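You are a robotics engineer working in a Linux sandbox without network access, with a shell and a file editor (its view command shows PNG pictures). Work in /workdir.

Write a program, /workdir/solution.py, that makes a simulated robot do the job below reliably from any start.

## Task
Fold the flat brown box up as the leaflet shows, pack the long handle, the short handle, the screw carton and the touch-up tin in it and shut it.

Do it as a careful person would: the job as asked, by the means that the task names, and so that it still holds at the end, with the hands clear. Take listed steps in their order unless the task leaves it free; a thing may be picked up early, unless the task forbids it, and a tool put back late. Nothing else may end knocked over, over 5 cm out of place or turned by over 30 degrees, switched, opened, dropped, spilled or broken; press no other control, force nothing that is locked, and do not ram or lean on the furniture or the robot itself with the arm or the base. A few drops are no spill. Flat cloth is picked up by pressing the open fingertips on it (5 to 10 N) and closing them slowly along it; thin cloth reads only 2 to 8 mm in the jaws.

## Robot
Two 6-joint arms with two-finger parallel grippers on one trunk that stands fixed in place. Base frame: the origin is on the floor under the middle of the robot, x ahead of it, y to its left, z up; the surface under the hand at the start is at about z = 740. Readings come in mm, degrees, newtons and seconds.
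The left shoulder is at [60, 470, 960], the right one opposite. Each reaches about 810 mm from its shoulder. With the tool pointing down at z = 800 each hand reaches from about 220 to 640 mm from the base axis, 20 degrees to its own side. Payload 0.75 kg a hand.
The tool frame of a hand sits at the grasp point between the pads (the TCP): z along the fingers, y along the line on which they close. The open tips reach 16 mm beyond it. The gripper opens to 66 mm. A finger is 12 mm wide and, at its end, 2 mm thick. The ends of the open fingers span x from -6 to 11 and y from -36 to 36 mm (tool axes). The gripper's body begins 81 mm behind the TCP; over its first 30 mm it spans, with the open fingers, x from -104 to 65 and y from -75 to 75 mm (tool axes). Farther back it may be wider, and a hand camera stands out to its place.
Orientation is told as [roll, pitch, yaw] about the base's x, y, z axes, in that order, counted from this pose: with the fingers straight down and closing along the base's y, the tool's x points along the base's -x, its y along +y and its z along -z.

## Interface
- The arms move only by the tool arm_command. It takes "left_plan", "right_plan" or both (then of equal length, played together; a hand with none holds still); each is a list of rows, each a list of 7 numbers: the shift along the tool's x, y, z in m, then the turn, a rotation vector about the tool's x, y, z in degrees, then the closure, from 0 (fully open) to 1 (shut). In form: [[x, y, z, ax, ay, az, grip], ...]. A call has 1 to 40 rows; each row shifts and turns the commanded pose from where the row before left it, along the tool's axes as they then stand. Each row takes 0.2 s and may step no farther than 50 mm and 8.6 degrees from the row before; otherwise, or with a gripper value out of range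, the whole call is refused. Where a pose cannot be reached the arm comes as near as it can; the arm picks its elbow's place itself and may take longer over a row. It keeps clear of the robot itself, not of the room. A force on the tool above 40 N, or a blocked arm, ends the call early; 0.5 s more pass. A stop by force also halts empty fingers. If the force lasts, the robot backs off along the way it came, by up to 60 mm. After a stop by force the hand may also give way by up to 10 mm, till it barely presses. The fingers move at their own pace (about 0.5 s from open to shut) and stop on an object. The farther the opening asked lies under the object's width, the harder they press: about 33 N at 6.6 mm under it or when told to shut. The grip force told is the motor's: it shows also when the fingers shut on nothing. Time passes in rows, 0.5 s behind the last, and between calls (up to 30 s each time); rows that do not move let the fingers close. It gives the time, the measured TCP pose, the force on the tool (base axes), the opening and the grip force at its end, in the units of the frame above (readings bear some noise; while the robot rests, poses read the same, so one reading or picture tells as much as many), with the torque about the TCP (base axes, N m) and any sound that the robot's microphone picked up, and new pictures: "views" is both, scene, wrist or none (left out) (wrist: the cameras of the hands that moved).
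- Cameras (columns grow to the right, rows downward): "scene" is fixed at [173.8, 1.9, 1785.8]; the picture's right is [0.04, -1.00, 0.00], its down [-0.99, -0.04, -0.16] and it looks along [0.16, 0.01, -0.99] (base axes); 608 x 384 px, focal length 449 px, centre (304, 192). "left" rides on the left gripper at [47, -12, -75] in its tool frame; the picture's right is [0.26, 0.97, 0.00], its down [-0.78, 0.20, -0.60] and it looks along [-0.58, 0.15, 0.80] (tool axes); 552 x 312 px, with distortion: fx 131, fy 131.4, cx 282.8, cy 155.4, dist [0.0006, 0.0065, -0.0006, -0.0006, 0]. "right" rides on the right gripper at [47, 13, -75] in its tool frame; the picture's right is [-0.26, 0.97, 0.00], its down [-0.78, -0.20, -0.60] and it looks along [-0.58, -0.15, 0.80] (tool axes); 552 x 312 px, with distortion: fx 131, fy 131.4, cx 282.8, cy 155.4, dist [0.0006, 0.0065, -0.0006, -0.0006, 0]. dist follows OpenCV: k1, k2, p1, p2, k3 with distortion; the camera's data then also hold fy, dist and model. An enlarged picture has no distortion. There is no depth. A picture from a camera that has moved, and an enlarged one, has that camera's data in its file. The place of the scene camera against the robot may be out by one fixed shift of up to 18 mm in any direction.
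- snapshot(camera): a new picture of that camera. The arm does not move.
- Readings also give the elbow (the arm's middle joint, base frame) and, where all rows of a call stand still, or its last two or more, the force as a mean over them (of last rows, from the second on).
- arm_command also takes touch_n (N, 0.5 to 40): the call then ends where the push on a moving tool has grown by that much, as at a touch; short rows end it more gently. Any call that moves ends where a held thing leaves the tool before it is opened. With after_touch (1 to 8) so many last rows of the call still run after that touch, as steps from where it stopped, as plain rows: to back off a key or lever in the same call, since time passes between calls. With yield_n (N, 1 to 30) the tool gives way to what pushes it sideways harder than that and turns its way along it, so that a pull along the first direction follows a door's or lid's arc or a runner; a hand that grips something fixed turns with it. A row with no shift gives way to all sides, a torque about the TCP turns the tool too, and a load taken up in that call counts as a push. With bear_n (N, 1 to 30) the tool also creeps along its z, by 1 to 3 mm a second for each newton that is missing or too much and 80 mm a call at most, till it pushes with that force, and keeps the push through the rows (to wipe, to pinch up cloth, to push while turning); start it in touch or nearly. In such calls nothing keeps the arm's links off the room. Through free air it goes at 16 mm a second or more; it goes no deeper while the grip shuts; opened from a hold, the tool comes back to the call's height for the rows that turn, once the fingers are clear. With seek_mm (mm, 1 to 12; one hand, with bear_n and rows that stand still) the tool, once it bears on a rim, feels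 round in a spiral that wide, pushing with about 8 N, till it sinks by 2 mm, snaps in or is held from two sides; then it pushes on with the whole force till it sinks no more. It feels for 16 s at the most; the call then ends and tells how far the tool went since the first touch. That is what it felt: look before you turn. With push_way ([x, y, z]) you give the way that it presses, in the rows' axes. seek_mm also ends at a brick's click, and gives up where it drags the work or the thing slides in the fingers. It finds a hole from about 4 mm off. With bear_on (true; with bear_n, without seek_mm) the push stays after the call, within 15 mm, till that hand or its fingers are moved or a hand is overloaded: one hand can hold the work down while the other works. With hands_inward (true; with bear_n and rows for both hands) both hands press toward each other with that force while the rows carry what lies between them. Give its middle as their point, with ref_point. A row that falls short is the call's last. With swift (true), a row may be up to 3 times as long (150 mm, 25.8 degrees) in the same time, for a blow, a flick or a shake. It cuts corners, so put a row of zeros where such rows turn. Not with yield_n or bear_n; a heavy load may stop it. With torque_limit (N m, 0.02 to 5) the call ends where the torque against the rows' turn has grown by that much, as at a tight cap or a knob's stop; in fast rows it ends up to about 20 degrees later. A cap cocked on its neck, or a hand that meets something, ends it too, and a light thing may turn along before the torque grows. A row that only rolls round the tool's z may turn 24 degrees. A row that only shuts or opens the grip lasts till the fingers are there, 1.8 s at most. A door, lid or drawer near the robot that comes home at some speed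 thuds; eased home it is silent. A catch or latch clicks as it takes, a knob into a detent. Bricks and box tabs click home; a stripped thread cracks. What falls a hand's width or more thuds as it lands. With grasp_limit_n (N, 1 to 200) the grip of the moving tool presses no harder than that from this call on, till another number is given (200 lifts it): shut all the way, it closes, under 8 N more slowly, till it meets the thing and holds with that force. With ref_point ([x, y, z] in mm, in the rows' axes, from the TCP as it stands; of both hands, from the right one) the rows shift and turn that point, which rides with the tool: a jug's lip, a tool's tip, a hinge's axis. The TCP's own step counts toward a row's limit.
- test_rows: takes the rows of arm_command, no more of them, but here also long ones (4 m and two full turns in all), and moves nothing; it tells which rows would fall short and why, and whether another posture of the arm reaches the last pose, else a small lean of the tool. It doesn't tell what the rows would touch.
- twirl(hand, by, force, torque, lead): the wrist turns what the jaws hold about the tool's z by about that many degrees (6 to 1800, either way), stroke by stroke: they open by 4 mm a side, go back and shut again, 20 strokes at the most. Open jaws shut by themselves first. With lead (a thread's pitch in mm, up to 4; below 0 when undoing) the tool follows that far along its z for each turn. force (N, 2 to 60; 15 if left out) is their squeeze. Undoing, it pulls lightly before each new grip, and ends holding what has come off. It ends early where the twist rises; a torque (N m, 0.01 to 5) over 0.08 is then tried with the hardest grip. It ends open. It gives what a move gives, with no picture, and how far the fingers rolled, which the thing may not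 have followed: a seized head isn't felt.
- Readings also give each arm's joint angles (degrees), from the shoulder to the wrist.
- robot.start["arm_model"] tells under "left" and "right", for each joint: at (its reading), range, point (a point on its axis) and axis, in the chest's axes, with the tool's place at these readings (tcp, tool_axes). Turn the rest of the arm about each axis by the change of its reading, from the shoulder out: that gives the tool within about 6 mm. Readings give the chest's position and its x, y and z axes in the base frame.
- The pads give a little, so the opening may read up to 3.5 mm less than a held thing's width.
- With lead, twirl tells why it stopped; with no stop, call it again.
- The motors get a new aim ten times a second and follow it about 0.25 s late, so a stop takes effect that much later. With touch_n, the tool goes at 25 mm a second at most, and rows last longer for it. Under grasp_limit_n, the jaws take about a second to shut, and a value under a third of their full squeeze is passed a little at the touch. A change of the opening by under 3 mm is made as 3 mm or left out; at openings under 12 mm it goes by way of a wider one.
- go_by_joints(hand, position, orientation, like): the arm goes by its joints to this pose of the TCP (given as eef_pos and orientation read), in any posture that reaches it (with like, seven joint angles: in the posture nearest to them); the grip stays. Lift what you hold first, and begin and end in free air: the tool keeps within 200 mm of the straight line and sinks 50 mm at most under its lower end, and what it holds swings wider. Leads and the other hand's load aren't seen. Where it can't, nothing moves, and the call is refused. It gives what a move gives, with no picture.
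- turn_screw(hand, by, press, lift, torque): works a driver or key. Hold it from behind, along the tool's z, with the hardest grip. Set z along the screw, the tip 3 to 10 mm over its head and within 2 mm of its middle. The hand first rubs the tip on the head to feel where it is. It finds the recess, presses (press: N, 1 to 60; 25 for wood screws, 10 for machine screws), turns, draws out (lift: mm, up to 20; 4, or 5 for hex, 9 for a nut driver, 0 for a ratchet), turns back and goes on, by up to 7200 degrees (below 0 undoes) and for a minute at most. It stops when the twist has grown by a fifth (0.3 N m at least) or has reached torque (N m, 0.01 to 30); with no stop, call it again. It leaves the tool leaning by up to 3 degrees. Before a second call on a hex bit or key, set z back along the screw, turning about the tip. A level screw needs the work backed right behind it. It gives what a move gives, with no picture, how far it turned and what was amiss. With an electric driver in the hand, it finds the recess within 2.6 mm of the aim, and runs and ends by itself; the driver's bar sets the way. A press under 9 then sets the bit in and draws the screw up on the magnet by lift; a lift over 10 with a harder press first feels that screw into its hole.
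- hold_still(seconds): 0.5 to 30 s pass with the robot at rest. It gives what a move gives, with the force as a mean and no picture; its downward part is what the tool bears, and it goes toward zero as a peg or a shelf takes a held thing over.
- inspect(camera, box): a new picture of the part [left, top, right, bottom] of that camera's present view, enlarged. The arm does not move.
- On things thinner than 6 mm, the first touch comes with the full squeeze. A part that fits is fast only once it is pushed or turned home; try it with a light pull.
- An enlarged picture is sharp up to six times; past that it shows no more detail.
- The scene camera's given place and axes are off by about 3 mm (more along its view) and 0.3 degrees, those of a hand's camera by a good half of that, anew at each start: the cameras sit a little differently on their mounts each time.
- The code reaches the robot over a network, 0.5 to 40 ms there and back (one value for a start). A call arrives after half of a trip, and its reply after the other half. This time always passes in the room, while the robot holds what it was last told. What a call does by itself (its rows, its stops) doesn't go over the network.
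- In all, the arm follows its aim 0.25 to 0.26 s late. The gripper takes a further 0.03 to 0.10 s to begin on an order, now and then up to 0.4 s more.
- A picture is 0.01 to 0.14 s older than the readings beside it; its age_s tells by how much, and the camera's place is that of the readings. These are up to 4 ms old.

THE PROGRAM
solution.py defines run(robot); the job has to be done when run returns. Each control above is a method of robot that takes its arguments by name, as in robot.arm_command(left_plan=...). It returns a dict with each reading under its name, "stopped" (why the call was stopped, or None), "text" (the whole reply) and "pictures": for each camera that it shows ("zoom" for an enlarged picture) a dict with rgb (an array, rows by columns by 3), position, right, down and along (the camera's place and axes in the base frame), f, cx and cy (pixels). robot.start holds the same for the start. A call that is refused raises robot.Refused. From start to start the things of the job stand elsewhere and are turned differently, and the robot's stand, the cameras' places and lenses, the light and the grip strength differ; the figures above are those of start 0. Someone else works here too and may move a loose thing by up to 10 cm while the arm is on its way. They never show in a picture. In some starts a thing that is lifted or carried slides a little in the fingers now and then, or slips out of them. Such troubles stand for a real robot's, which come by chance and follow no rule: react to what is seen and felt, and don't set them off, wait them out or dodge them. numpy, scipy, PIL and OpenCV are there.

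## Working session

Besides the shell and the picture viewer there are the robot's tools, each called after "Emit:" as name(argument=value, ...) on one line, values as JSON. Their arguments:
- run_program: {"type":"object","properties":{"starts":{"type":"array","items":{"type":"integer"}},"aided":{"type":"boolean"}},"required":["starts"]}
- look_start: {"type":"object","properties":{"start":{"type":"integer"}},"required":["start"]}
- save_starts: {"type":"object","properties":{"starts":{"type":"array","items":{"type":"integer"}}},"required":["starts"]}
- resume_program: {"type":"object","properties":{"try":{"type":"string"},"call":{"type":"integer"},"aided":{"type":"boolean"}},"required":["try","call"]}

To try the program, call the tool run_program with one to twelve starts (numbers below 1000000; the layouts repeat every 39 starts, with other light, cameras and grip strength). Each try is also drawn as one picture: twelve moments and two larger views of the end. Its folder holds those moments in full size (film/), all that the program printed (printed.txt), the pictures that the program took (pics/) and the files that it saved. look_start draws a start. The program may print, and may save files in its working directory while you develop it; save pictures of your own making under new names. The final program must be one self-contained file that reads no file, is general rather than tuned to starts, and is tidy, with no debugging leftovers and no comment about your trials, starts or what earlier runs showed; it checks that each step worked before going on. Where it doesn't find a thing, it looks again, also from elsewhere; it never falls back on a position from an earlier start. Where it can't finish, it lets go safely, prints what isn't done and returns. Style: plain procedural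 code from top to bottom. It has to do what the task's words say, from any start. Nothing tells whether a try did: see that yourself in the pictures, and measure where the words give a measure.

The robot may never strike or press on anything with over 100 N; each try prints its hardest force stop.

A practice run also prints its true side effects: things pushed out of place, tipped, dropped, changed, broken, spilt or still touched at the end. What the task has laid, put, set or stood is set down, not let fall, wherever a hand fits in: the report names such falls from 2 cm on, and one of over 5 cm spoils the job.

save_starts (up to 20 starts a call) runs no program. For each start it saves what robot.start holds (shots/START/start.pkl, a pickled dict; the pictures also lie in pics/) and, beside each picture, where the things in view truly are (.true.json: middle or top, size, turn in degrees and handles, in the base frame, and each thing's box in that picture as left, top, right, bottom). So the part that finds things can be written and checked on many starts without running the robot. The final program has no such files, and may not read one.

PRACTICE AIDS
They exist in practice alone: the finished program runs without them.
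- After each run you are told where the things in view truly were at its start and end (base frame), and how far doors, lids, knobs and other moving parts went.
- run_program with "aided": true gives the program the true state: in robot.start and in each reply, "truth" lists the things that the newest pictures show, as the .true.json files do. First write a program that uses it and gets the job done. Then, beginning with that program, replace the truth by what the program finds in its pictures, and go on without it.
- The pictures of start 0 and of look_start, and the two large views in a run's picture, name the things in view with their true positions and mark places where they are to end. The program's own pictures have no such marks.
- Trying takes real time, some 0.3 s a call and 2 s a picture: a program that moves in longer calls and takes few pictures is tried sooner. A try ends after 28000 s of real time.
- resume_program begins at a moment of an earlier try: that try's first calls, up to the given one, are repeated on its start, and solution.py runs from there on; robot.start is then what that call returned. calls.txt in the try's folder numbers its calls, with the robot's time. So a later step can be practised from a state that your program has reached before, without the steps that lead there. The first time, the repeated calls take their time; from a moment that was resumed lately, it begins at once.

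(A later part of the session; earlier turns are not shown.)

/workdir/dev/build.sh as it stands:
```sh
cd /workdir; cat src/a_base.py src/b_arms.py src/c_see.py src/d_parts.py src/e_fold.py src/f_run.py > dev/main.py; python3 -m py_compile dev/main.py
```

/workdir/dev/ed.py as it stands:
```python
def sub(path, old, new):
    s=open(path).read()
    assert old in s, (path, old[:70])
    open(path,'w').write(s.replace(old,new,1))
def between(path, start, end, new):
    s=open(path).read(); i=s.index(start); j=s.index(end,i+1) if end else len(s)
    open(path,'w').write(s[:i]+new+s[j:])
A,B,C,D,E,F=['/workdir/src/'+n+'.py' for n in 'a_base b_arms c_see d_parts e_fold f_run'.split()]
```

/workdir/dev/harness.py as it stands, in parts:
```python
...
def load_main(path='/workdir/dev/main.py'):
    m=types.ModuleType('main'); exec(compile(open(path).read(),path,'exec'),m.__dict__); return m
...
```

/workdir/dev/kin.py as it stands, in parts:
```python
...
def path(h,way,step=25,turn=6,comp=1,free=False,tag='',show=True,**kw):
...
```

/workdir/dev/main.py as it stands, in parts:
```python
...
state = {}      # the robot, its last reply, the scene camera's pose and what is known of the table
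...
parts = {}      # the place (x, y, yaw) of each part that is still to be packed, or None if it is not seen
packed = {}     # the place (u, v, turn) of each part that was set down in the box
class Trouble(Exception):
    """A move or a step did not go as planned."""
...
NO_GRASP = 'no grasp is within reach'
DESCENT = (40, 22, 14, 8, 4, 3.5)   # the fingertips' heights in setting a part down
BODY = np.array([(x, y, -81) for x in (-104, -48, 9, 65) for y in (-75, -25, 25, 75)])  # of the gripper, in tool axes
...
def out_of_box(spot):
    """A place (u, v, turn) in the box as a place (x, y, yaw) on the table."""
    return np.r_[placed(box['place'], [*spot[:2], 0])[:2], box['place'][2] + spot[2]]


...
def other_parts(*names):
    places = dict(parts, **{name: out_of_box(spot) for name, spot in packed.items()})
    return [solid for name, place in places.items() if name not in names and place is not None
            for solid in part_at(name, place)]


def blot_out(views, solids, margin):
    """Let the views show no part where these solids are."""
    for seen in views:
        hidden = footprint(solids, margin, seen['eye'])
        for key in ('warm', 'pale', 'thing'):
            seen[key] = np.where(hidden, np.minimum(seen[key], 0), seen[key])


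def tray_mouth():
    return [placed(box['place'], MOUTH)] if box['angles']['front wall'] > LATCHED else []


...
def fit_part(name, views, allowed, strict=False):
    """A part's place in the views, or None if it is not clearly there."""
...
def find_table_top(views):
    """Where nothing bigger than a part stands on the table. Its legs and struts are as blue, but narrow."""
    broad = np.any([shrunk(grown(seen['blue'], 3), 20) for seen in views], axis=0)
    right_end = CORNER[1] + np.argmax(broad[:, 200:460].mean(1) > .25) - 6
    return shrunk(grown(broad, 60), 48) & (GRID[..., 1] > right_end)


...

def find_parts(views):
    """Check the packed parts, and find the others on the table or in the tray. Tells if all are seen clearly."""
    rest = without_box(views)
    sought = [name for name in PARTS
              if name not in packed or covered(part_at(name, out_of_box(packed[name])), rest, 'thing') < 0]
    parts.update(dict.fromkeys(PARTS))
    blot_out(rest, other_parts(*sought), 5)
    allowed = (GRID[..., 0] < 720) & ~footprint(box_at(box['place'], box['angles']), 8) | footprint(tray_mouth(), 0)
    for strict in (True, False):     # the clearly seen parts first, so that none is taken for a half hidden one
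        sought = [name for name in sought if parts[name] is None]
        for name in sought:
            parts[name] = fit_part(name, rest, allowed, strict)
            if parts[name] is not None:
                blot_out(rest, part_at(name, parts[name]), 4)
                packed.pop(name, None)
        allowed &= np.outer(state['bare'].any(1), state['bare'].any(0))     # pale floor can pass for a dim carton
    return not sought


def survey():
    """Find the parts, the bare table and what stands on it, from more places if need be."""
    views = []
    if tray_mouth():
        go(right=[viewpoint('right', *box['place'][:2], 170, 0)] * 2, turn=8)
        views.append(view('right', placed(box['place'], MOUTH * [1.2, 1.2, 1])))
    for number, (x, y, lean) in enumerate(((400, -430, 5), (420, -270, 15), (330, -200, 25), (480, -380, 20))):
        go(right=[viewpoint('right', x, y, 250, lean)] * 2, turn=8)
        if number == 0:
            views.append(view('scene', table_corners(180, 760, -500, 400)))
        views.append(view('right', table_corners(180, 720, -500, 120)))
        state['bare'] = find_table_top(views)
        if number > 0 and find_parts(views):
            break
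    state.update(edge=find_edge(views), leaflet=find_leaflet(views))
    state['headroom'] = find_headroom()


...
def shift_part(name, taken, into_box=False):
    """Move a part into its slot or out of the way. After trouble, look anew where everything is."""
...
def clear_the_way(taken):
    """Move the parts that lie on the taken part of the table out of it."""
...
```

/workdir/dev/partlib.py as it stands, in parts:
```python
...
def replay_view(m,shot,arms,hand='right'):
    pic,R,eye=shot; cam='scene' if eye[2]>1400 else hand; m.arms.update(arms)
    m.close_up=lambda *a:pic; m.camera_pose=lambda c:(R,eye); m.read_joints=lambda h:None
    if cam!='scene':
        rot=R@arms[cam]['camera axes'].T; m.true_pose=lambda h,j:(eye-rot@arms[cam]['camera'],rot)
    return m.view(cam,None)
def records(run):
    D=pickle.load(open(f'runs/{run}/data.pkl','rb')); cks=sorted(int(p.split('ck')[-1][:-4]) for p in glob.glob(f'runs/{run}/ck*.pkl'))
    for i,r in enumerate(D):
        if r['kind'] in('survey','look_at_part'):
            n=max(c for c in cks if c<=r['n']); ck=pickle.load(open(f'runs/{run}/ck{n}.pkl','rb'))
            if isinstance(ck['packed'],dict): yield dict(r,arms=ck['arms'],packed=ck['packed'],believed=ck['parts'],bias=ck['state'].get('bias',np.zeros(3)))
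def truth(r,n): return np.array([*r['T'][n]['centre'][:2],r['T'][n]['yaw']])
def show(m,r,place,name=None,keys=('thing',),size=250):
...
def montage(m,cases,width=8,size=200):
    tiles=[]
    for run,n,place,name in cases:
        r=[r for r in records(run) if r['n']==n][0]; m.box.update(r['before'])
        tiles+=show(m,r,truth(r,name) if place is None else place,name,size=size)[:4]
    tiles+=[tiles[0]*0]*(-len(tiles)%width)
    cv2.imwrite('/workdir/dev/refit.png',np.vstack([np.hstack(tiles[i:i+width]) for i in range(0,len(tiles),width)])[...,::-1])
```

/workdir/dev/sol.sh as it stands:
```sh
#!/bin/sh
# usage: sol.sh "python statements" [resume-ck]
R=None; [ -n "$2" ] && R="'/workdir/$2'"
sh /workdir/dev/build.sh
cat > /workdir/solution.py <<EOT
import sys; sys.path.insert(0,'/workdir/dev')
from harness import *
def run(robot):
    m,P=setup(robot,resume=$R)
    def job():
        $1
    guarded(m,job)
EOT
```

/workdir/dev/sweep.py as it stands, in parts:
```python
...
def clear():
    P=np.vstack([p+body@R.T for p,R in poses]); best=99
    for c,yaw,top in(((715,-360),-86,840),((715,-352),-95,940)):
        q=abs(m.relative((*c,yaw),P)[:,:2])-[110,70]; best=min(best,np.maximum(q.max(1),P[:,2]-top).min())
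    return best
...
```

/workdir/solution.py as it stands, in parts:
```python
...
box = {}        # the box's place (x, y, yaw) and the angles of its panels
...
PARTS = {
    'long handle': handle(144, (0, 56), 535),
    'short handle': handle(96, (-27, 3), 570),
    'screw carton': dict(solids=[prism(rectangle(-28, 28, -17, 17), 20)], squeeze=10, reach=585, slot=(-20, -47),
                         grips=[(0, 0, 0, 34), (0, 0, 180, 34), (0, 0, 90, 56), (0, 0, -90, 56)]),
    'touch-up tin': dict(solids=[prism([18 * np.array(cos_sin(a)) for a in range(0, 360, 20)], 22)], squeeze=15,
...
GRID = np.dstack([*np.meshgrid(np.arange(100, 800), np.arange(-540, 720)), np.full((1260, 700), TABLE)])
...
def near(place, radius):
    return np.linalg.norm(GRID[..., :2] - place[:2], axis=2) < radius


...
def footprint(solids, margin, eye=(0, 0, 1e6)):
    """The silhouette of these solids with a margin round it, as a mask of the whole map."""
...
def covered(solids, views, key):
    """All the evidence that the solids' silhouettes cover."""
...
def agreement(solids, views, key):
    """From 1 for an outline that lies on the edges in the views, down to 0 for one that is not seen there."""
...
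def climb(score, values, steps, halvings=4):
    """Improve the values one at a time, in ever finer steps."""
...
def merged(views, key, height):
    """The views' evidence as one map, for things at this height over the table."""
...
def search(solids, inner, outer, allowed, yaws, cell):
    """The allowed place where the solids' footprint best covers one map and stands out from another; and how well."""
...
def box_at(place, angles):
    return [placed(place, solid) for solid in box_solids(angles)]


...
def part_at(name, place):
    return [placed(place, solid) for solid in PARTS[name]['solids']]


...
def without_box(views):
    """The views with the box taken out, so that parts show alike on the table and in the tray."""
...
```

View /workdir/runs/107_start255/film.png

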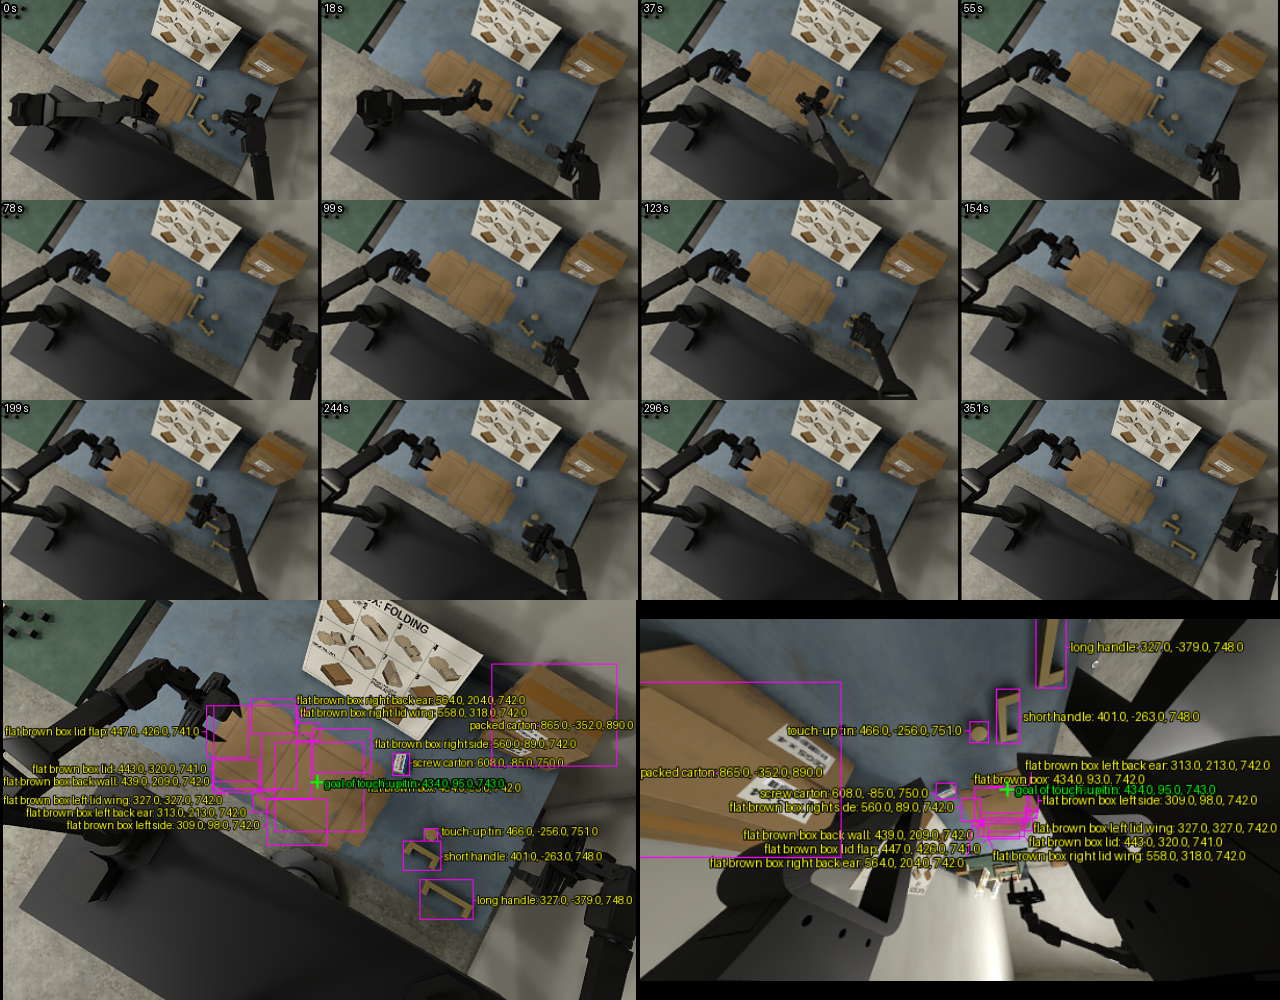

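```bash
cd /workdir; sh dev/sol.sh "m.begin(P); [m.swing(h, m.np.array([300, s * 450, 1000.0]), m.rot(z=-s * 90) @ m.DOWN) for h, s in m.SIDE.items()]; m.calibrate(40); m.survey(); print(m.parts)"; cat dev/harness.py | head -120
```

```text
"dev wrapper round main.py: logs, truth comparison, checkpoints"
import sys,pickle,time,copy,traceback,importlib.util,types
import numpy as np
np.set_printoptions(suppress=True,linewidth=200,precision=1)
def load_main(path='/workdir/dev/main.py'):
    m=types.ModuleType('main'); exec(compile(open(path).read(),path,'exec'),m.__dict__); return m
NM={'left side':'near side','right side':'far side','front wall':'front wall','wall top':'wall top','inner wall':'inner wall','back wall':'back wall','lid':'lid','lid flap':'flap','left front ear':'near front ear','right front ear':'far front ear','left back ear':'near back ear','right back ear':'far back ear','left lid wing':'near wing','right lid wing':'far wing'}
SH={'near side':'nS','far side':'fS','front wall':'F','wall top':'T','inner wall':'I','back wall':'B','lid':'L','flap':'P','near front ear':'nfe','far front ear':'ffe','near back ear':'nbe','far back ear':'fbe','near wing':'nW','far wing':'fW'}
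PIV={'near side':(-101.5,0),'far side':(101.5,0),'front wall':(0,-91.5),'back wall':(0,91.5),'wall top':(0,-139.5),'inner wall':(0,-145.8),'lid':(0,139.5),'flap':(0,311.7),'near front ear':(-125.35,-88.5),'far front ear':(125.35,-88.5),'near back ear':(-125.35,88.5),'far back ear':(125.35,88.5),'near wing':(-97,225.6),'far wing':(97,225.6)}
def f(v,n=0): return '['+' '.join(f'{x:.{n}f}' for x in v)+']'
def truth_box(m,T):
    ang=dict.fromkeys(m.PANELS,0.); ang.update({NM[k[15:]]:t['now'] for k,t in T.items() if k[15:] in NM})
    fr={None:(np.eye(3),np.zeros(3))}
    for n,(par,h,ax,_) in m.PANELS.items():
        R=m.rot(*np.multiply(ax,ang[n])); Rp,tp=fr[par]; fr[n]=Rp@R,Rp@(h-R@h)+tp
    A=[];B=[]
    for k,t in T.items():
        if k=='flat brown box': A.append([0,0]);B.append(t['centre'][:2])
        n=NM.get(k[15:])
        if n: R,p=fr[m.PANELS[n][0]]; A.append((R@[*PIV[n],1.5]+p)[:2]);B.append(t['pivot'][:2])
    if len(A)<3: return None,ang
    A=np.array(A,float);B=np.array(B);a=A-A.mean(0);b=B-B.mean(0)
    yaw=np.degrees(np.arctan2((a[:,0]*b[:,1]-a[:,1]*b[:,0]).sum(),(a*b).sum()))
    return np.r_[B.mean(0)-m.rot(z=yaw)[:2,:2]@A.mean(0),yaw],ang
class Proxy:
    def __init__(s,robot,m,start=None,n=0):
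        s.r=robot;s.m=m;s.start=start or robot.start;s.Refused=robot.Refused;s.n=n;s.T={};s.fresh={};s.shown={};s.take(robot.start)
    def take(s,r):
        for t in r.get('truth') or []: s.T[t['name']]=t; s.fresh[t['name']]=t
    def __getattr__(s,name):
        def call(**kw):
            if name=='arm_command' and s.__dict__.get('film'): kw.setdefault('views',s.film)
            s.n+=1; r=getattr(s.r,name)(**kw); s.take(r); m=s.m
            if name=='inspect': s.pic=r['pictures']['zoom']
            if 'left_eef_pos' in r:
                fn=[x.name for x in traceback.extract_stack() if x.filename.endswith('main.py')]
                fn=[x for x in fn if x not in('go','follow','take_front_wall','leave_front_wall','stand_aside')][-1:]; old=m.state.get('reply'); m.state['reply']=r; t=''
                for h in ('left','right'):
                    if 'joints' in m.arms.get(h,{}) :
                        p=m.true_pose(h,m.read_joints(h))[0]
                        t+=f" {h[0].upper() if h+'_plan' in kw else h[0]}{f(m.relative(m.box['place'],p))}e{f(m.lag_of(h))}F{f(r[h+'_ft_force'])}g{r[h+'_finger_gap']:.0f}"+(f"/{r[h+'_grasp_force']:.0f}" if r[h+'_grasp_force']>2 and r[h+'_finger_gap']>1 else '')
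                m.state['reply']=old
                ch=' '.join(f"{SH[NM[k[15:]]]}={v['now']:.0f}" for k,v in s.T.items() if k[15:] in NM and abs(v['now']-s.shown.get(k,0))>1.5 and not s.shown.update({k:v['now']}))
                ex=[l[:150] for l in r['text'].split('\n') if l.startswith(('stopped','heard')) or 'out of reach' in l]
                print(('#! ' if any('heard' not in l for l in ex) else '')+str(s.n),*fn,t,ch,*ex)
            return r
        return call
def setup(robot,resume=None,use_truth=False,out=True):
    m=load_main(); 
    if out: sys.stdout=open('out.txt','w',buffering=1)
    if resume:
        d=pickle.load(open(resume,'rb')); P=Proxy(robot,m,d['start'],d['n']); P.T={**d['T'],**P.T}
        for k in('state','arms','box','parts'): getattr(m,k).update(d[k])
        m.state.update(robot=P,reply=d['state']['reply']); m.state.setdefault('trunk',256); m.state.setdefault('edge',200); m.state.setdefault('balks',0); m.state.setdefault('failed',[]); m.state.setdefault('work','near side')
        m.packed.update(d['packed'] if isinstance(d['packed'],dict) else {n:(*m.PARTS[n]['slot'],180*(n=='long handle')) for n in d['packed']})
        L=m.state.get('leaflet')
        if L is not None and L.ndim==2:
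            ys=np.where(L.any(1))[0][40:-40]; k,c=np.polyfit(ys-540,L[ys].argmax(1)+100,1); m.state['leaflet']=np.array([c+k*(ys.mean()-540),ys.mean()-540,-np.degrees(np.arctan(k))])
        if 'bare' in m.state: m.state['headroom']=m.find_headroom()
    else: P=Proxy(robot,m)
    m.P=P; P.data=[]; P.shots=[]
    def save():
        pickle.dump(dict(start=P.start,n=P.n,T=P.T,state={k:v for k,v in m.state.items() if k!='robot'},arms=m.arms,box={k:v for k,v in m.box.items() if k!='views'},parts=m.parts,packed=m.packed),open(f'ck{P.n}.pkl','wb'))
    m.save=save
    map_of=m.map_of
    def map2(pic,R,eye,*a): P.shots.append((pic,R,eye)); return map_of(pic,R,eye,*a)
    m.map_of=map2
    def record(kind,before,**kw):
        P.data.append(dict(kind=kind,n=P.n,shots=P.shots,T=dict(P.T),before=before,after=copy.deepcopy({k:v for k,v in m.box.items() if k!='views'}),parts=copy.deepcopy(m.parts),**kw)); P.shots=[]
    def wrap(name,after,ck=False):
        fn=getattr(m,name)
        def w(*a,**k):
            P.fresh={}; P.shots=[]; before=copy.deepcopy({k:v for k,v in m.box.items() if k!='views'}); t=time.process_time(); r=None
            try: r=fn(*a,**k); return r
            finally:
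                record(name,before,args=a); print(f'# {P.n} {name} {time.process_time()-t:.0f}s',after(a,r))
                if ck: save()
        w.__name__=name; setattr(m,name,w)
    def box_line(a,r):
        tp,ta=truth_box(m,P.fresh); b=m.box; s=f(b['place'],1)
        if tp is not None:
            d=b['place']-tp; s+=' err'+f(d,1)
            if use_truth and 'bias' in m.state: b['place']=tp+m.state['bias']
            else: m.state['bias']=d
        _,ta=truth_box(m,P.T)
        s+=' '+' '.join(f"{SH[k]}{ta[k]:.0f}/{b['angles'][k]:.0f}" for k in SH if k in a or abs(ta[k]-b['angles'][k])>6 or abs(ta[k]-P.shown.get('#'+k,0))>3)
        P.shown.update({'#'+k:v for k,v in ta.items()})
        if use_truth and P.T: b['angles']=ta
        return s+f" sure {getattr(m,'sure',0):.2f}"
    fit_box=m.fit_box
    def fb(*a,**k):
        r=fit_box(*a,**k); m.sure=r[2]; return r
    m.fit_box=fb
    def part_err(n):
        p=m.parts.get(n); t=P.T.get(n)
        if p is None: return n[:5]+' None'
        if t is None: return n[:5]+f(p)
        per=360 if 'handle' in n else 180
        return n[:5]+f(p[:2])+'err'+f([*(p[:2]-t['centre'][:2]),0 if 'tin' in n else (p[2]-t['yaw']+per/2)%per-per/2])+f"z{t['centre'][2]:.0f}" 
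    def cal_line(a,r):
        m.state.pop('bias',None)
        return f"{r} {box_line((),r)} "+' '.join(f(m.arms[h]['offsets'],1) for h in m.arms)+' scene'+f(m.state['scene'][1]-P.start['pictures']['scene']['position'])
    wrap('look_at_box',box_line,True); wrap('find_blank',box_line); wrap('calibrate',cal_line,True)
    def gl(a,r):
        tp,_=truth_box(m,P.fresh); return f(r-m.box['place'],1)+(' err'+f(r-tp,1) if tp is not None else '')+f' sure {m.sure:.2f}'
    wrap('glance_at_box',gl)
    wrap('survey',lambda a,r:' '.join(part_err(n) for n in m.parts if m.packed.get(n) is None)+f" edge{m.state.get('edge')}",True); wrap('look_at_part',lambda a,r:part_err(a[0]))
    m.print=lambda *a:print('#!',*a)
    m.finish=lambda:pickle.dump(P.data,open('data.pkl','wb'))
    return m,P
def guarded(m,fn):
    try: fn()
    except Exception: print('#! '+traceback.format_exc().replace('\n','\n#! ')[-900:])
    finally: m.finish()
def drops(m,P,vs=None):
    "practice only: let go of each part once on its way over the tray"
    rng=np.random.default_rng(int(abs(P.start['left_eef_pos'][0])*10)); lower=m.lower_into_box; pack=m.pack_part; todo=dict(vs or {})
    if vs is None: todo={n:rng.uniform(-100,-42) for n in m.PARTS}
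    def pack2(name,*a): m.cur=name; return pack(name,*a)
    def lower2(grasp,goal):
```

Emit:
run_program(starts=[255], aided=true)

```text
start 255: the program ran to its end; ended at 84 s after 36 calls; force stops 0; side effects: none; picture: runs/108_start255/film.png
truly, at the start (base frame, mm): flat brown box middle [433.0, 96.0, 741.0], turned -2.0 degrees; long handle middle [468.0, -127.0, 748.0], turned 0.0 degrees; flat brown box inside top [433.0, 98.0, 743.0], turned -2.0 degrees; short handle middle [387.0, -237.0, 748.0], turned 69.0 degrees; screw carton middle [608.0, -85.0, 750.0], turned -164.0 degrees; touch-up tin middle [466.0, -256.0, 751.0], turned -13.0 degrees; flat brown box left side middle [308.0, 101.0, 741.0], turned to 0.0 degrees (shut 90.0, open 0.0); flat brown box inner wall middle [427.0, -74.0, 741.0], turned to 0.0 degrees (shut 90.0, open 0.0); flat brown box left front ear middle [303.0, -17.0, 741.0], turned to -0.0 degrees (shut 90.0, open 0.0); flat brown box left back ear middle [312.0, 216.0, 741.0], turned to 0.0 degrees (shut 90.0, open 0.0); flat brown box wall top middle [428.0, -47.0, 741.0], turned to -0.0 degrees (shut 90.0, open 0.0); flat brown box front wall middle [429.0, -20.0, 741.0], turned to -0.0 degrees (shut 90.0, open 0.0); flat brown box back wall middle [438.0, 211.0, 741.0], turned to -0.0 degrees (shut 90.0, open 0.0); flat brown box right front ear middle [554.0, -26.0, 741.0], turned to -0.0 degrees (shut 90.0, open 0.0); flat brown box left lid wing middle [326.0, 330.0, 741.0], turned to 0.0 degrees (shut 90.0, open 0.0); flat brown box right side middle [559.0, 91.0, 741.0], turned to 0.0 degrees (shut 90.0, open 0.0)
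truly, at the end (base frame, mm): flat brown box middle [433.0, 96.0, 741.0], turned -2.0 degrees; long handle middle [468.0, -127.0, 748.0], turned 0.0 degrees; flat brown box inside top [433.0, 98.0, 743.0], turned -2.0 degrees; short handle middle [387.0, -237.0, 748.0], turned 69.0 degrees; screw carton middle [608.0, -85.0, 750.0], turned -164.0 degrees; touch-up tin middle [466.0, -256.0, 751.0], turned -13.0 degrees; flat brown box left lid wing middle [326.0, 330.0, 741.0], turned to 0.0 degrees (shut 90.0, open 0.0); flat brown box lid flap middle [446.0, 428.0, 741.0], turned to 0.0 degrees (shut 90.0, open 0.0); flat brown box lid middle [442.0, 322.0, 741.0], turned to 0.0 degrees (shut 90.0, open 0.0); flat brown box left back ear middle [312.0, 216.0, 741.0], turned to 0.0 degrees (shut 90.0, open 0.0); flat brown box back wall middle [438.0, 211.0, 741.0], turned to -0.0 degrees (shut 90.0, open 0.0); flat brown box right lid wing middle [558.0, 321.0, 741.0], turned to 0.0 degrees (shut 90.0, open 0.0); flat brown box left side middle [308.0, 101.0, 741.0], turned to 0.0 degrees (shut 90.0, open 0.0); flat brown box right back ear middle [563.0, 206.0, 741.0], turned to 0.0 degrees (shut 90.0, open 0.0); packed carton middle [865.0, -352.0, 890.0], turned -95.0 degrees; flat brown box inner wall middle [427.0, -74.0, 741.0], turned to 0.0 degrees (shut 90.0, open 0.0)
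truly, parts that move: flat brown box left side turns from 90 (shut) to 0 (open) degrees: 0 at the start, 0 to 0 on the way, 0 at the end; flat brown box inner wall turns from 90 (shut) to 0 (open) degrees: 0 at the start, 0 to 0 on the way, 0 at the end; flat brown box left front ear turns from 90 (shut) to 0 (open) degrees: -0 at the start, -0 to -0 on the way, -0 at the end; flat brown box left back ear turns from 90 (shut) to 0 (open) degrees: 0 at the start, 0 to 0 on the way, 0 at the end; flat brown box wall top turns from 90 (shut) to 0 (open) degrees: -0 at the start, -0 to -0 on the way, -0 at the end; flat brown box front wall turns from 90 (shut) to 0 (open) degrees: -0 at the start, -0 to -0 on the way, -0 at the end; flat brown box back wall turns from 90 (shut) to 0 (open) degrees: -0 at the start, -0 to -0 on the way, -0 at the end; flat brown box right front ear turns from 90 (shut) to 0 (open) degrees: -0 at the start, -0 to -0 on the way, -0 at the end
```

```bash
cd /workdir; cp fallback_107.py solution.py; grep '^#' runs/108_start255/out.txt; cat > dev/s255.py <<'E'
import sys; sys.path.insert(0,'/workdir/dev')
from partlib import *
m=load_main(); run=sys.argv[1]; name='screw carton'
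r=[r for r in records(run) if r['kind']=='survey'][0]; m.box.update(r['before'])
t=truth(r,name)
tiles=show(m,r,t,name,keys=('pale','thing'),size=240)
cv2.imwrite('/workdir/dev/refit.png',np.hstack(tiles)[...,::-1])
V=m.without_box([replay_view(m,s,r['arms']) for s in r['shots']])
for k in range(1,len(V)+1):
    views=V[:k]
    for lab,allowed in (('near',m.near(t,25)),('all',(m.GRID[...,0]<720)&~m.footprint(m.box_at(m.box['place'],m.box['angles']),8))):
        place,score=m.search(m.PARTS[name]['solids'],m.merged(views,'pale',11),m.merged(views,'thing',11),allowed,range(-180,180,6),2)
        p2=m.climb(lambda v:m.covered(m.part_at(name,v),views,'thing'),place,[3,3,4],3)
        print(k,lab,place,round(score,2),p2,round(m.agreement(m.part_at(name,p2),views,'thing'),2))
E
python3 dev/s255.py 108_start255
```

```text
# 4 find_blank 3s [435.8 81.5 -2.4] err[2.4 -14.4 -0.2]  sure 0.48
# 27 calibrate 7s True [426.0 97.1 -2.0] err[-7.4 1.1 0.2]  sure 1.00 [0.4 -0.0 0.3 -1.5 1.5 1.9] [2.5 0.2 -0.4 -4.8 0.1 -1.6] scene[-12 9 -0]
# 36 survey 24s long [463 -118]err[-5 9 0]z748 short[384 -229]err[-3 8 0]z748 screw None touch[463 -249]err[-3 7 0]z751 edge276
1 near [ 602.5  -83.5 -162. ] 0.97 [ 601.4  -82.4 -161.5] 0.92
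1 all [ 602.5  -83.5 -162. ] 0.97 [ 601.4  -82.4 -161.5] 0.92
2 near [ 602.5  -83.5 -162. ] 0.78 [ 601.8  -79.8 -159.5] 0.6
2 all [ 602.5  -83.5 -162. ] 0.78 [ 601.8  -79.8 -159.5] 0.6
3 near [ 602.5  -81.5 -168. ] 0.75 [ 602.1  -78.9 -164. ] 0.58
3 all [ 602.5  -81.5 -168. ] 0.75 [ 602.1  -78.9 -164. ] 0.58
4 near [ 602.5  -79.5 -162. ] 0.72 [ 603.6  -76.5 -162. ] 0.63
4 all [ 602.5  -79.5 -162. ] 0.72 [ 603.6  -76.5 -162. ] 0.63
5 near [ 602.5  -79.5 -162. ] 0.65 [ 604.  -75. -158.] 0.55
5 all [ 602.5  -79.5 -162. ] 0.65 [ 604.  -75. -158.] 0.55
```

View /workdir/dev/refit.png

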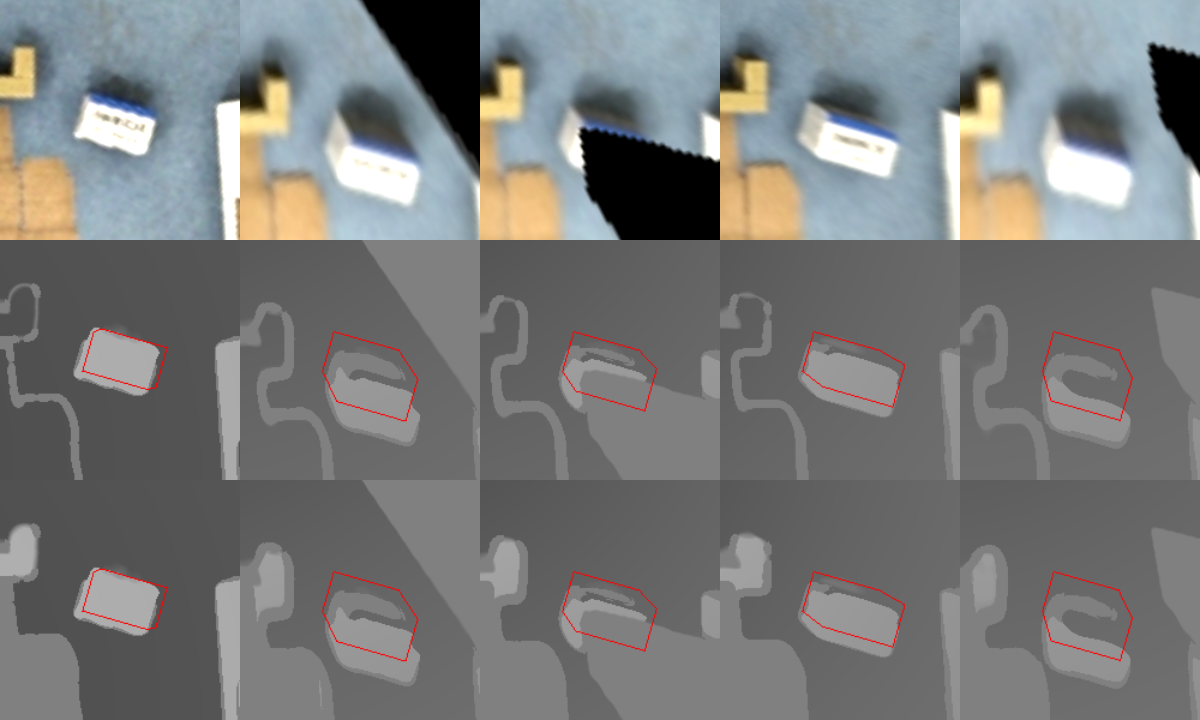

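```bash
cd /workdir; cat dev/surveyreg.py; cat > dev/single.py <<'E'
"single-view strict fits: how often right, how often a false find when the true part is hidden"
import sys; sys.path.insert(0,'/workdir/dev')
from partlib import *
from multiprocessing import Pool
cv2.setNumThreads(1)
def job(run):
    m=load_main(); out=[]
    try: recs=[r for r in records(run) if r['kind']=='survey']
    except Exception as e: return out
    for r in recs[:2]:
        m.box.update(r['before']); m.packed.clear()
        views=[replay_view(m,s,r['arms']) for s in r['shots']]
        bare=m.find_table_top(views); rest=m.without_box(views)
        names=[n for n in m.PARTS if n in r['T']]
        if len(names)<4: continue
        m.blot_out(rest,[s for n in names for s in m.part_at(n,truth(r,n)+r['bias']*[1,1,0])],9)
        allowed=(m.GRID[...,0]<720)&~m.footprint(m.box_at(m.box['place'],m.box['angles']),8)|m.footprint(m.tray_mouth(),0)
        allowed&=np.outer(bare.any(1),bare.any(0))
        for i,v in enumerate(rest):
            for n in ('short handle','screw carton','touch-up tin'):
                p=m.fit_part(n,[v],allowed,True)
                out.append((run,r['n'],i,n,p))
    return out
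runs=[os.path.basename(p) for p in sorted(glob.glob('runs/10[0-68]_start*')) if os.path.exists(p+'/data.pkl')]
with Pool(2) as P: R=sum(P.map(job,runs,1),[])
print(len(runs),len(R),'false',sum(x[4] is not None for x in R))
for x in R:
    if x[4] is not None: print(x)
E
time python3 dev/single.py
```

```text
"surveyreg.py: whole surveys replayed in the old and the new build"
import sys; sys.path.insert(0,'/workdir/dev')
from partlib import *
from multiprocessing import Pool
def one(run):
    cv2.setNumThreads(1); out=[]; M=[load_main('dev/main_old.py'),load_main()]
    for r in [r for r in records(run) if r['kind']=='survey'][:2]:
        res=[]
        for m in M:
            m.box.update(r['before']); m.packed.clear(); m.packed.update(r['packed'])
            V=[replay_view(m,s,r['arms']) for s in r['shots']]; m.state.update(bare=m.find_table_top(V),edge=m.find_edge(V),leaflet=m.find_leaflet(V)); res.append(dict(m.state,headroom=m.find_headroom()))
        clear=m.find_parts(V); a,b=res; t=''
        for n in m.PARTS:
            if n in m.packed or n not in r['T']: continue
            x,y=(truth(r,n)[:2]-m.CORNER).astype(int); off=m.distance_to(b['bare'])[y,x]
            if m.parts[n] is None or np.linalg.norm(m.parts[n][:2]-truth(r,n)[:2])>16: t+=f' WRONG {n} {m.parts[n]}'
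            if off>0: t+=f' {n} off bare {off:.0f}'
            if abs(a['headroom'][y,x]-b['headroom'][y,x])>15 and min(a['headroom'][y,x],b['headroom'][y,x])<130: t+=f" {n} headroom {a['headroom'][y,x]:.0f}>{b['headroom'][y,x]:.0f}"
        if abs(a['edge']-b['edge'])>6: t+=f" edge {a['edge']}>{b['edge']}"
        if abs(a['leaflet']-b['leaflet'])[[0,2]].max()>3: t+=f" leaflet {a['leaflet']}>{b['leaflet']} true {r['T'].get('leaflet',{}).get('centre')} {r['T'].get('leaflet',{}).get('yaw')}"
        gain=(b['bare']&~a['bare'])[:400,100:520].sum()
        if gain>2500: t+=f' bare+{gain}'
        if not clear: t+=f' unclear({len(V)})'
        if t: out.append(f"{run} {r['n']}{t}")
    return out
if __name__=='__main__':
    runs=[p.split('/')[1] for p in sorted(glob.glob('runs/*/data.pkl')) if p[5:8] in('097','098','102','103','105') and '097_start224' not in p]
    with Pool(2) as p:
        for o in p.imap(one,runs):
            for l in o: print(l,flush=True)
32 693 false 1
('105_start283', 36, 3, 'short handle', array([ 701. , -272.1,    5.5]))
real	8m34.130s
user	14m22.267s
sys	0m8.762s
```

```bash
cd /workdir; cp dev/main.py dev/main_old.py; PYTHONPATH=dev python3 - <<'E'
from ed import *
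between(D,'def find_parts(views):','def survey():','''def find_parts(views):
    """Check the packed parts, and find the others on the table or in the tray. Tells if all are seen clearly."""
    def seek(names, among, strict):
        for name in names:
            parts[name] = fit_part(name, among, allowed, strict)
            if parts[name] is not None:
                blot_out(rest, part_at(name, parts[name]), 4)
                packed.pop(name, None)
        return [name for name in names if parts[name] is None]

    rest = without_box(views)
    sought = [name for name in PARTS
              if name not in packed or covered(part_at(name, out_of_box(packed[name])), rest, 'thing') < 0]
    parts.update(dict.fromkeys(PARTS))
    blot_out(rest, other_parts(*sought), 5)
    allowed = (GRID[..., 0] < 720) & ~footprint(box_at(box['place'], box['angles']), 8) | footprint(tray_mouth(), 0)
    unclear = seek(sought, rest, True)      # the clear ones first, so that none is taken for a half hidden one
    allowed &= np.outer(state['bare'].any(1), state['bare'].any(0))     # pale floor can pass for a dim carton
    missing = seek(unclear, rest, False)
    for seen in rest:       # a side in deep shadow spoils the views that face it, but one good view is enough
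        missing = seek(missing, [seen], True)
    return not unclear


''')
sub(D,'''    for number, (x, y, lean) in enumerate(((400, -430, 5), (420, -270, 15), (330, -200, 25), (480, -380, 20))):
''','''    for number, (x, y, lean) in enumerate(LOOKOUTS):
''')
sub(D,'''DESCENT = ''','''LOOKOUTS = ((400, -430, 5), (420, -270, 15), (330, -200, 25), (510, -190, 20), (480, -380, 20))     # x, y, lean
DESCENT = ''')
E
sed -n '/^def between/,/^$/p' dev/ed.py; sh dev/build.sh; sed -n '/^def find_parts/,/^def parking/p' dev/main.py; cat dev/partreg.py; cat dev/partregshow.py
```

```text
def between(path, start, end, new):
    s=open(path).read(); i=s.index(start); j=s.index(end,i+1) if end else len(s)
    open(path,'w').write(s[:i]+new+s[j:])
A,B,C,D,E,F=['/workdir/src/'+n+'.py' for n in 'a_base b_arms c_see d_parts e_fold f_run'.split()]
def find_parts(views):
    """Check the packed parts, and find the others on the table or in the tray. Tells if all are seen clearly."""
    def seek(names, among, strict):
        for name in names:
            parts[name] = fit_part(name, among, allowed, strict)
            if parts[name] is not None:
                blot_out(rest, part_at(name, parts[name]), 4)
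                packed.pop(name, None)
        return [name for name in names if parts[name] is None]

    rest = without_box(views)
    sought = [name for name in PARTS
              if name not in packed or covered(part_at(name, out_of_box(packed[name])), rest, 'thing') < 0]
    parts.update(dict.fromkeys(PARTS))
    blot_out(rest, other_parts(*sought), 5)
    allowed = (GRID[..., 0] < 720) & ~footprint(box_at(box['place'], box['angles']), 8) | footprint(tray_mouth(), 0)
    unclear = seek(sought, rest, True)      # the clear ones first, so that none is taken for a half hidden one
    allowed &= np.outer(state['bare'].any(1), state['bare'].any(0))     # pale floor can pass for a dim carton
    missing = seek(unclear, rest, False)
    for seen in rest:       # a side in deep shadow spoils the views that face it, but one good view is enough
        missing = seek(missing, [seen], True)
    return not unclear


def survey():
    """Find the parts, the bare table and what stands on it, from more places if need be."""
    views = []
    if tray_mouth():
        go(right=[viewpoint('right', *box['place'][:2], 170, 0)] * 2, turn=8)
        views.append(view('right', placed(box['place'], MOUTH * [1.2, 1.2, 1])))
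    for number, (x, y, lean) in enumerate(LOOKOUTS):
        go(right=[viewpoint('right', x, y, 250, lean)] * 2, turn=8)
        if number == 0:
            views.append(view('scene', table_corners(180, 760, -500, 400)))
        views.append(view('right', table_corners(180, 720, -500, 120)))
        state['bare'] = find_table_top(views)
        if number > 0 and find_parts(views):
            break
    state.update(edge=find_edge(views), leaflet=find_leaflet(views))
    state['headroom'] = find_headroom()


def parking_places(name, taken):
"partreg.py build out: marks and errors of part fits in stored surveys and close looks"
import sys; sys.path.insert(0,'/workdir/dev')
from partlib import *
from multiprocessing import Pool
def one(run):
    cv2.setNumThreads(1); m=load_main(sys.argv[1]); out=[]; last={}; se,ag=m.search,m.agreement; seen=0
    def se2(solids,inner,outer,allowed,yaws,cell):
        rows,cols=np.flatnonzero(allowed.any(1)),np.flatnonzero(allowed.any(0)); y0,x0=max(0,rows[0]-110)//2*2,max(0,cols[0]-110)//2*2
        w=np.s_[y0:(rows[-1]+110)//2*2,x0:(cols[-1]+110)//2*2]; p,sc=se(solids,inner[w],outer[w],allowed[w],yaws,cell); last['score']=float(sc); return p+[x0,y0,0],sc
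    def ag2(s,*a): last['sure']=float(ag(s,*a)); return last['sure']
    cl=m.climb
    def cl2(*a): last['p']=cl(*a); return last['p']
    m.search,m.agreement,m.climb=se2,ag2,cl2
    def fit(n,V,allowed): m.fit_part(n,V,allowed); return last['p'].copy(),last['score'],last['sure']
    for r in records(run):
        m.box.update(r['before']); m.packed.clear(); m.packed.update(r['packed']); m.parts.update(dict.fromkeys(m.PARTS))
        ok=lambda n:n in r['T'] and r['T'][n]['centre'][2]>700
        if r['kind']=='look_at_part':
            n=r['args'][0]
            if not ok(n) or r['believed'][n] is not None and r['parts'][n] is None and np.linalg.norm(r['believed'][n][:2]-truth(r,n)[:2])>25: continue
            m.parts.update(r['parts']); V=m.without_box([replay_view(m,r['shots'][0],r['arms'])]); m.blot_out(V,m.other_parts(n),2)
            out.append(dict(kind='look',run=run,n=r['n'],name=n,true=truth(r,n),bias=r['bias'],t=fit(n,V,m.near(truth(r,n),25)))); continue
        names=[n for n in m.PARTS if n not in m.packed and ok(n)]
        if not names or seen>=2: continue
        seen+=1; V=[replay_view(m,s,r['arms']) for s in r['shots'][:4 if m.tray_mouth() else 3]]
        est={n:(r['parts'][n] if r['parts'].get(n) is not None and np.linalg.norm(r['parts'][n][:2]-truth(r,n)[:2])<20 else truth(r,n)) for n in names}
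        allowed=(m.GRID[...,0]<720)&~m.footprint(m.box_at(m.box['place'],m.box['angles']),8)|m.footprint(m.tray_mouth(),0)
        rest=m.without_box(V); m.blot_out(rest,m.other_parts(*names),5); empty=[dict(v) for v in rest]
        for n in names: m.blot_out(empty,m.part_at(n,est[n]),6)
        for n in names:
            out.append(dict(kind='survey',run=run,n=r['n'],name=n,true=truth(r,n),bias=r['bias'],t=fit(n,rest,m.near(truth(r,n),25)),g=fit(n,empty,allowed) if n[0]!='l' and n[:2]!='sh' else None,
                            edge=m.find_edge(V),bare=m.find_table_top(V).sum(),leaflet=None))
    return out
def safe(run):
    try: return one(run)
    except Exception: print(run,traceback.format_exc()[-600:],flush=True); return []
if __name__=='__main__':
    runs=[p.split('/')[1] for p in sorted(glob.glob('runs/*/data.pkl')) if p[5:8] in('097','098','102','103','105') and '097_start224' not in p]
    with Pool(2) as p: R=sum(p.map(safe,runs,1),[])
    pickle.dump(R,open(sys.argv[2],'wb'))
import pickle,numpy as np,sys
np.set_printoptions(suppress=True,precision=0)
def err(r):
    p=r['t'][0]; per=360 if 'handle' in r['name'] else 180
    return np.linalg.norm(p[:2]-r['true'][:2]-r['bias'][:2]), 0 if 'tin' in r['name'] else abs((p[2]-r['true'][2]+per/2)%per-per/2)
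line=lambda r:f"   {r['run']} {r['n']} {r['name']} {r['true']} "+'%.2f/%.2f'%r['t'][1:]+' err %.0f %.0f'%err(r)
for path in sys.argv[1:]:
    R=pickle.load(open(path,'rb')); print('=====',path)
    for kind in('survey','look'):
        for grp in('handle','carton','tin'):
            Q=[r for r in R if r['kind']==kind and grp in r['name']]; E=np.array([err(r) for r in Q]); M=np.array([r['t'][1:] for r in Q])
            print(f"{kind} {grp} n={len(Q)} pos mean {E[:,0].mean():.2f} yaw mean {E[:,1].mean():.2f} p95 {np.percentile(E[:,1],95):.0f} max {E[:,1].max():.0f} score min {M[:,0].min():.2f} p10 {np.percentile(M[:,0],10):.2f} sure min {M[:,1].min():.2f} p10 {np.percentile(M[:,1],10):.2f}")
            for r in Q:
                if err(r)[1]>8 or r['t'][1]<.6 or r['t'][2]<.68: print(line(r))
    for name in('screw carton','touch-up tin'):
        print('false',name,*['%s %d %s %.2f/%.2f;'%(r['run'],r['n'],r['g'][0][:2],*r['g'][1:]) for r in sorted([r for r in R if r.get('g') and r['name']==name and r['g'][2]>.6],key=lambda r:-r['g'][1])[:4]])
```

```bash
cd /workdir; PYTHONPATH=dev python3 - <<'E'
from ed import *
between(D,'def clear_the_way(taken):',None,'''def clear_the_way(taken):
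    """Move the parts that lie on the taken part of the table out of it. One that stays unseen is sought again later."""
    for tries in range(10):
        in_the_way = [name for name, place in parts.items()
                      if place is not None and (footprint(part_at(name, place), 0) & taken).any()]
        unseen = [name for name, place in parts.items() if place is None and tries < 6]
        if not in_the_way + unseen:
            return
        shift_part((in_the_way + unseen)[0], taken)
    raise Trouble('the parts could not be moved out of the way')


''')
E
sh dev/build.sh; sed -n '/^def clear_the_way/,/^NEEDS/p' dev/main.py; sed -i "s/('097','098','102','103','105')/('097','098','102','103','105','106','108')/" dev/partreg.py; time python3 dev/partreg.py dev/main.py dev/reg_v3.pkl; python3 dev/partregshow.py dev/reg_v3.pkl
```

```text
def clear_the_way(taken):
    """Move the parts that lie on the taken part of the table out of it. One that stays unseen is sought again later."""
    for tries in range(10):
        in_the_way = [name for name, place in parts.items()
                      if place is not None and (footprint(part_at(name, place), 0) & taken).any()]
        unseen = [name for name, place in parts.items() if place is None and tries < 6]
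        if not in_the_way + unseen:
            return
        shift_part((in_the_way + unseen)[0], taken)
    raise Trouble('the parts could not be moved out of the way')


# ---------------------------------------------------------------- placing the box

# For each kind of work: the best y for the box; how far from its middle the hands work toward the trunk, and between
# which v; how far the table has to back it there; and how far the sides and the wings reach toward the leaflet.
NEEDS = {'near side': (30, 114, (30, 30), 132, 158, 146), 'far side': (30, 100, (30, 30), 105, 160, 192),
===== dev/reg_v3.pkl
survey handle n=150 pos mean 3.83 yaw mean 0.66 p95 2 max 4 score min 0.64 p10 0.87 sure min 0.67 p10 0.90
   103_start249 32 long handle [ 398. -191.  -33.] 0.78/0.67 err 3 1
survey carton n=75 pos mean 4.33 yaw mean 1.89 p95 4 max 37 score min 0.60 p10 0.75 sure min 0.58 p10 0.76
   098_start221 32 screw carton [ 224. -145. -151.] 0.63/0.63 err 6 37
   105_start283 36 screw carton [ 520. -169.  -21.] 0.91/0.67 err 6 1
   106_start272 64 screw carton [ 603. -135. -174.] 0.60/0.63 err 9 6
   108_start255 36 screw carton [ 608.  -85. -164.] 0.75/0.58 err 5 0
survey tin n=75 pos mean 4.28 yaw mean 0.00 p95 0 max 0 score min 0.81 p10 0.87 sure min 0.73 p10 0.87
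look handle n=139 pos mean 2.97 yaw mean 0.51 p95 1 max 2 score min 0.73 p10 0.87 sure min 0.97 p10 0.99
look carton n=65 pos mean 3.23 yaw mean 0.78 p95 2 max 3 score min 0.67 p10 0.95 sure min 0.94 p10 0.99
look tin n=54 pos mean 2.87 yaw mean 0.00 p95 0 max 0 score min 0.90 p10 0.96 sure min 0.93 p10 0.98
false screw carton 098_start224 353 [ 438. -393.] 0.58/0.81; 103_start251 325 [ 210. -247.] 0.48/0.98; 098_start230 334 [168. -54.] 0.46/0.96; 103_start247 32 [ 470. -464.] 0.45/1.00;
false touch-up tin 103_start247 328 [ 430. -220.] 0.25/1.00; 103_start243 32 [ 634. -204.] 0.24/1.00; 098_start231 32 [ 310. -137.] 0.24/1.00; 103_start251 325 [ 422. -240.] 0.24/1.00;
real	3m41.004s
user	6m37.984s
sys	0m10.354s
```

```bash
cd /workdir; sh dev/sol.sh "m.run(P)"
```

```text
(no output)
```

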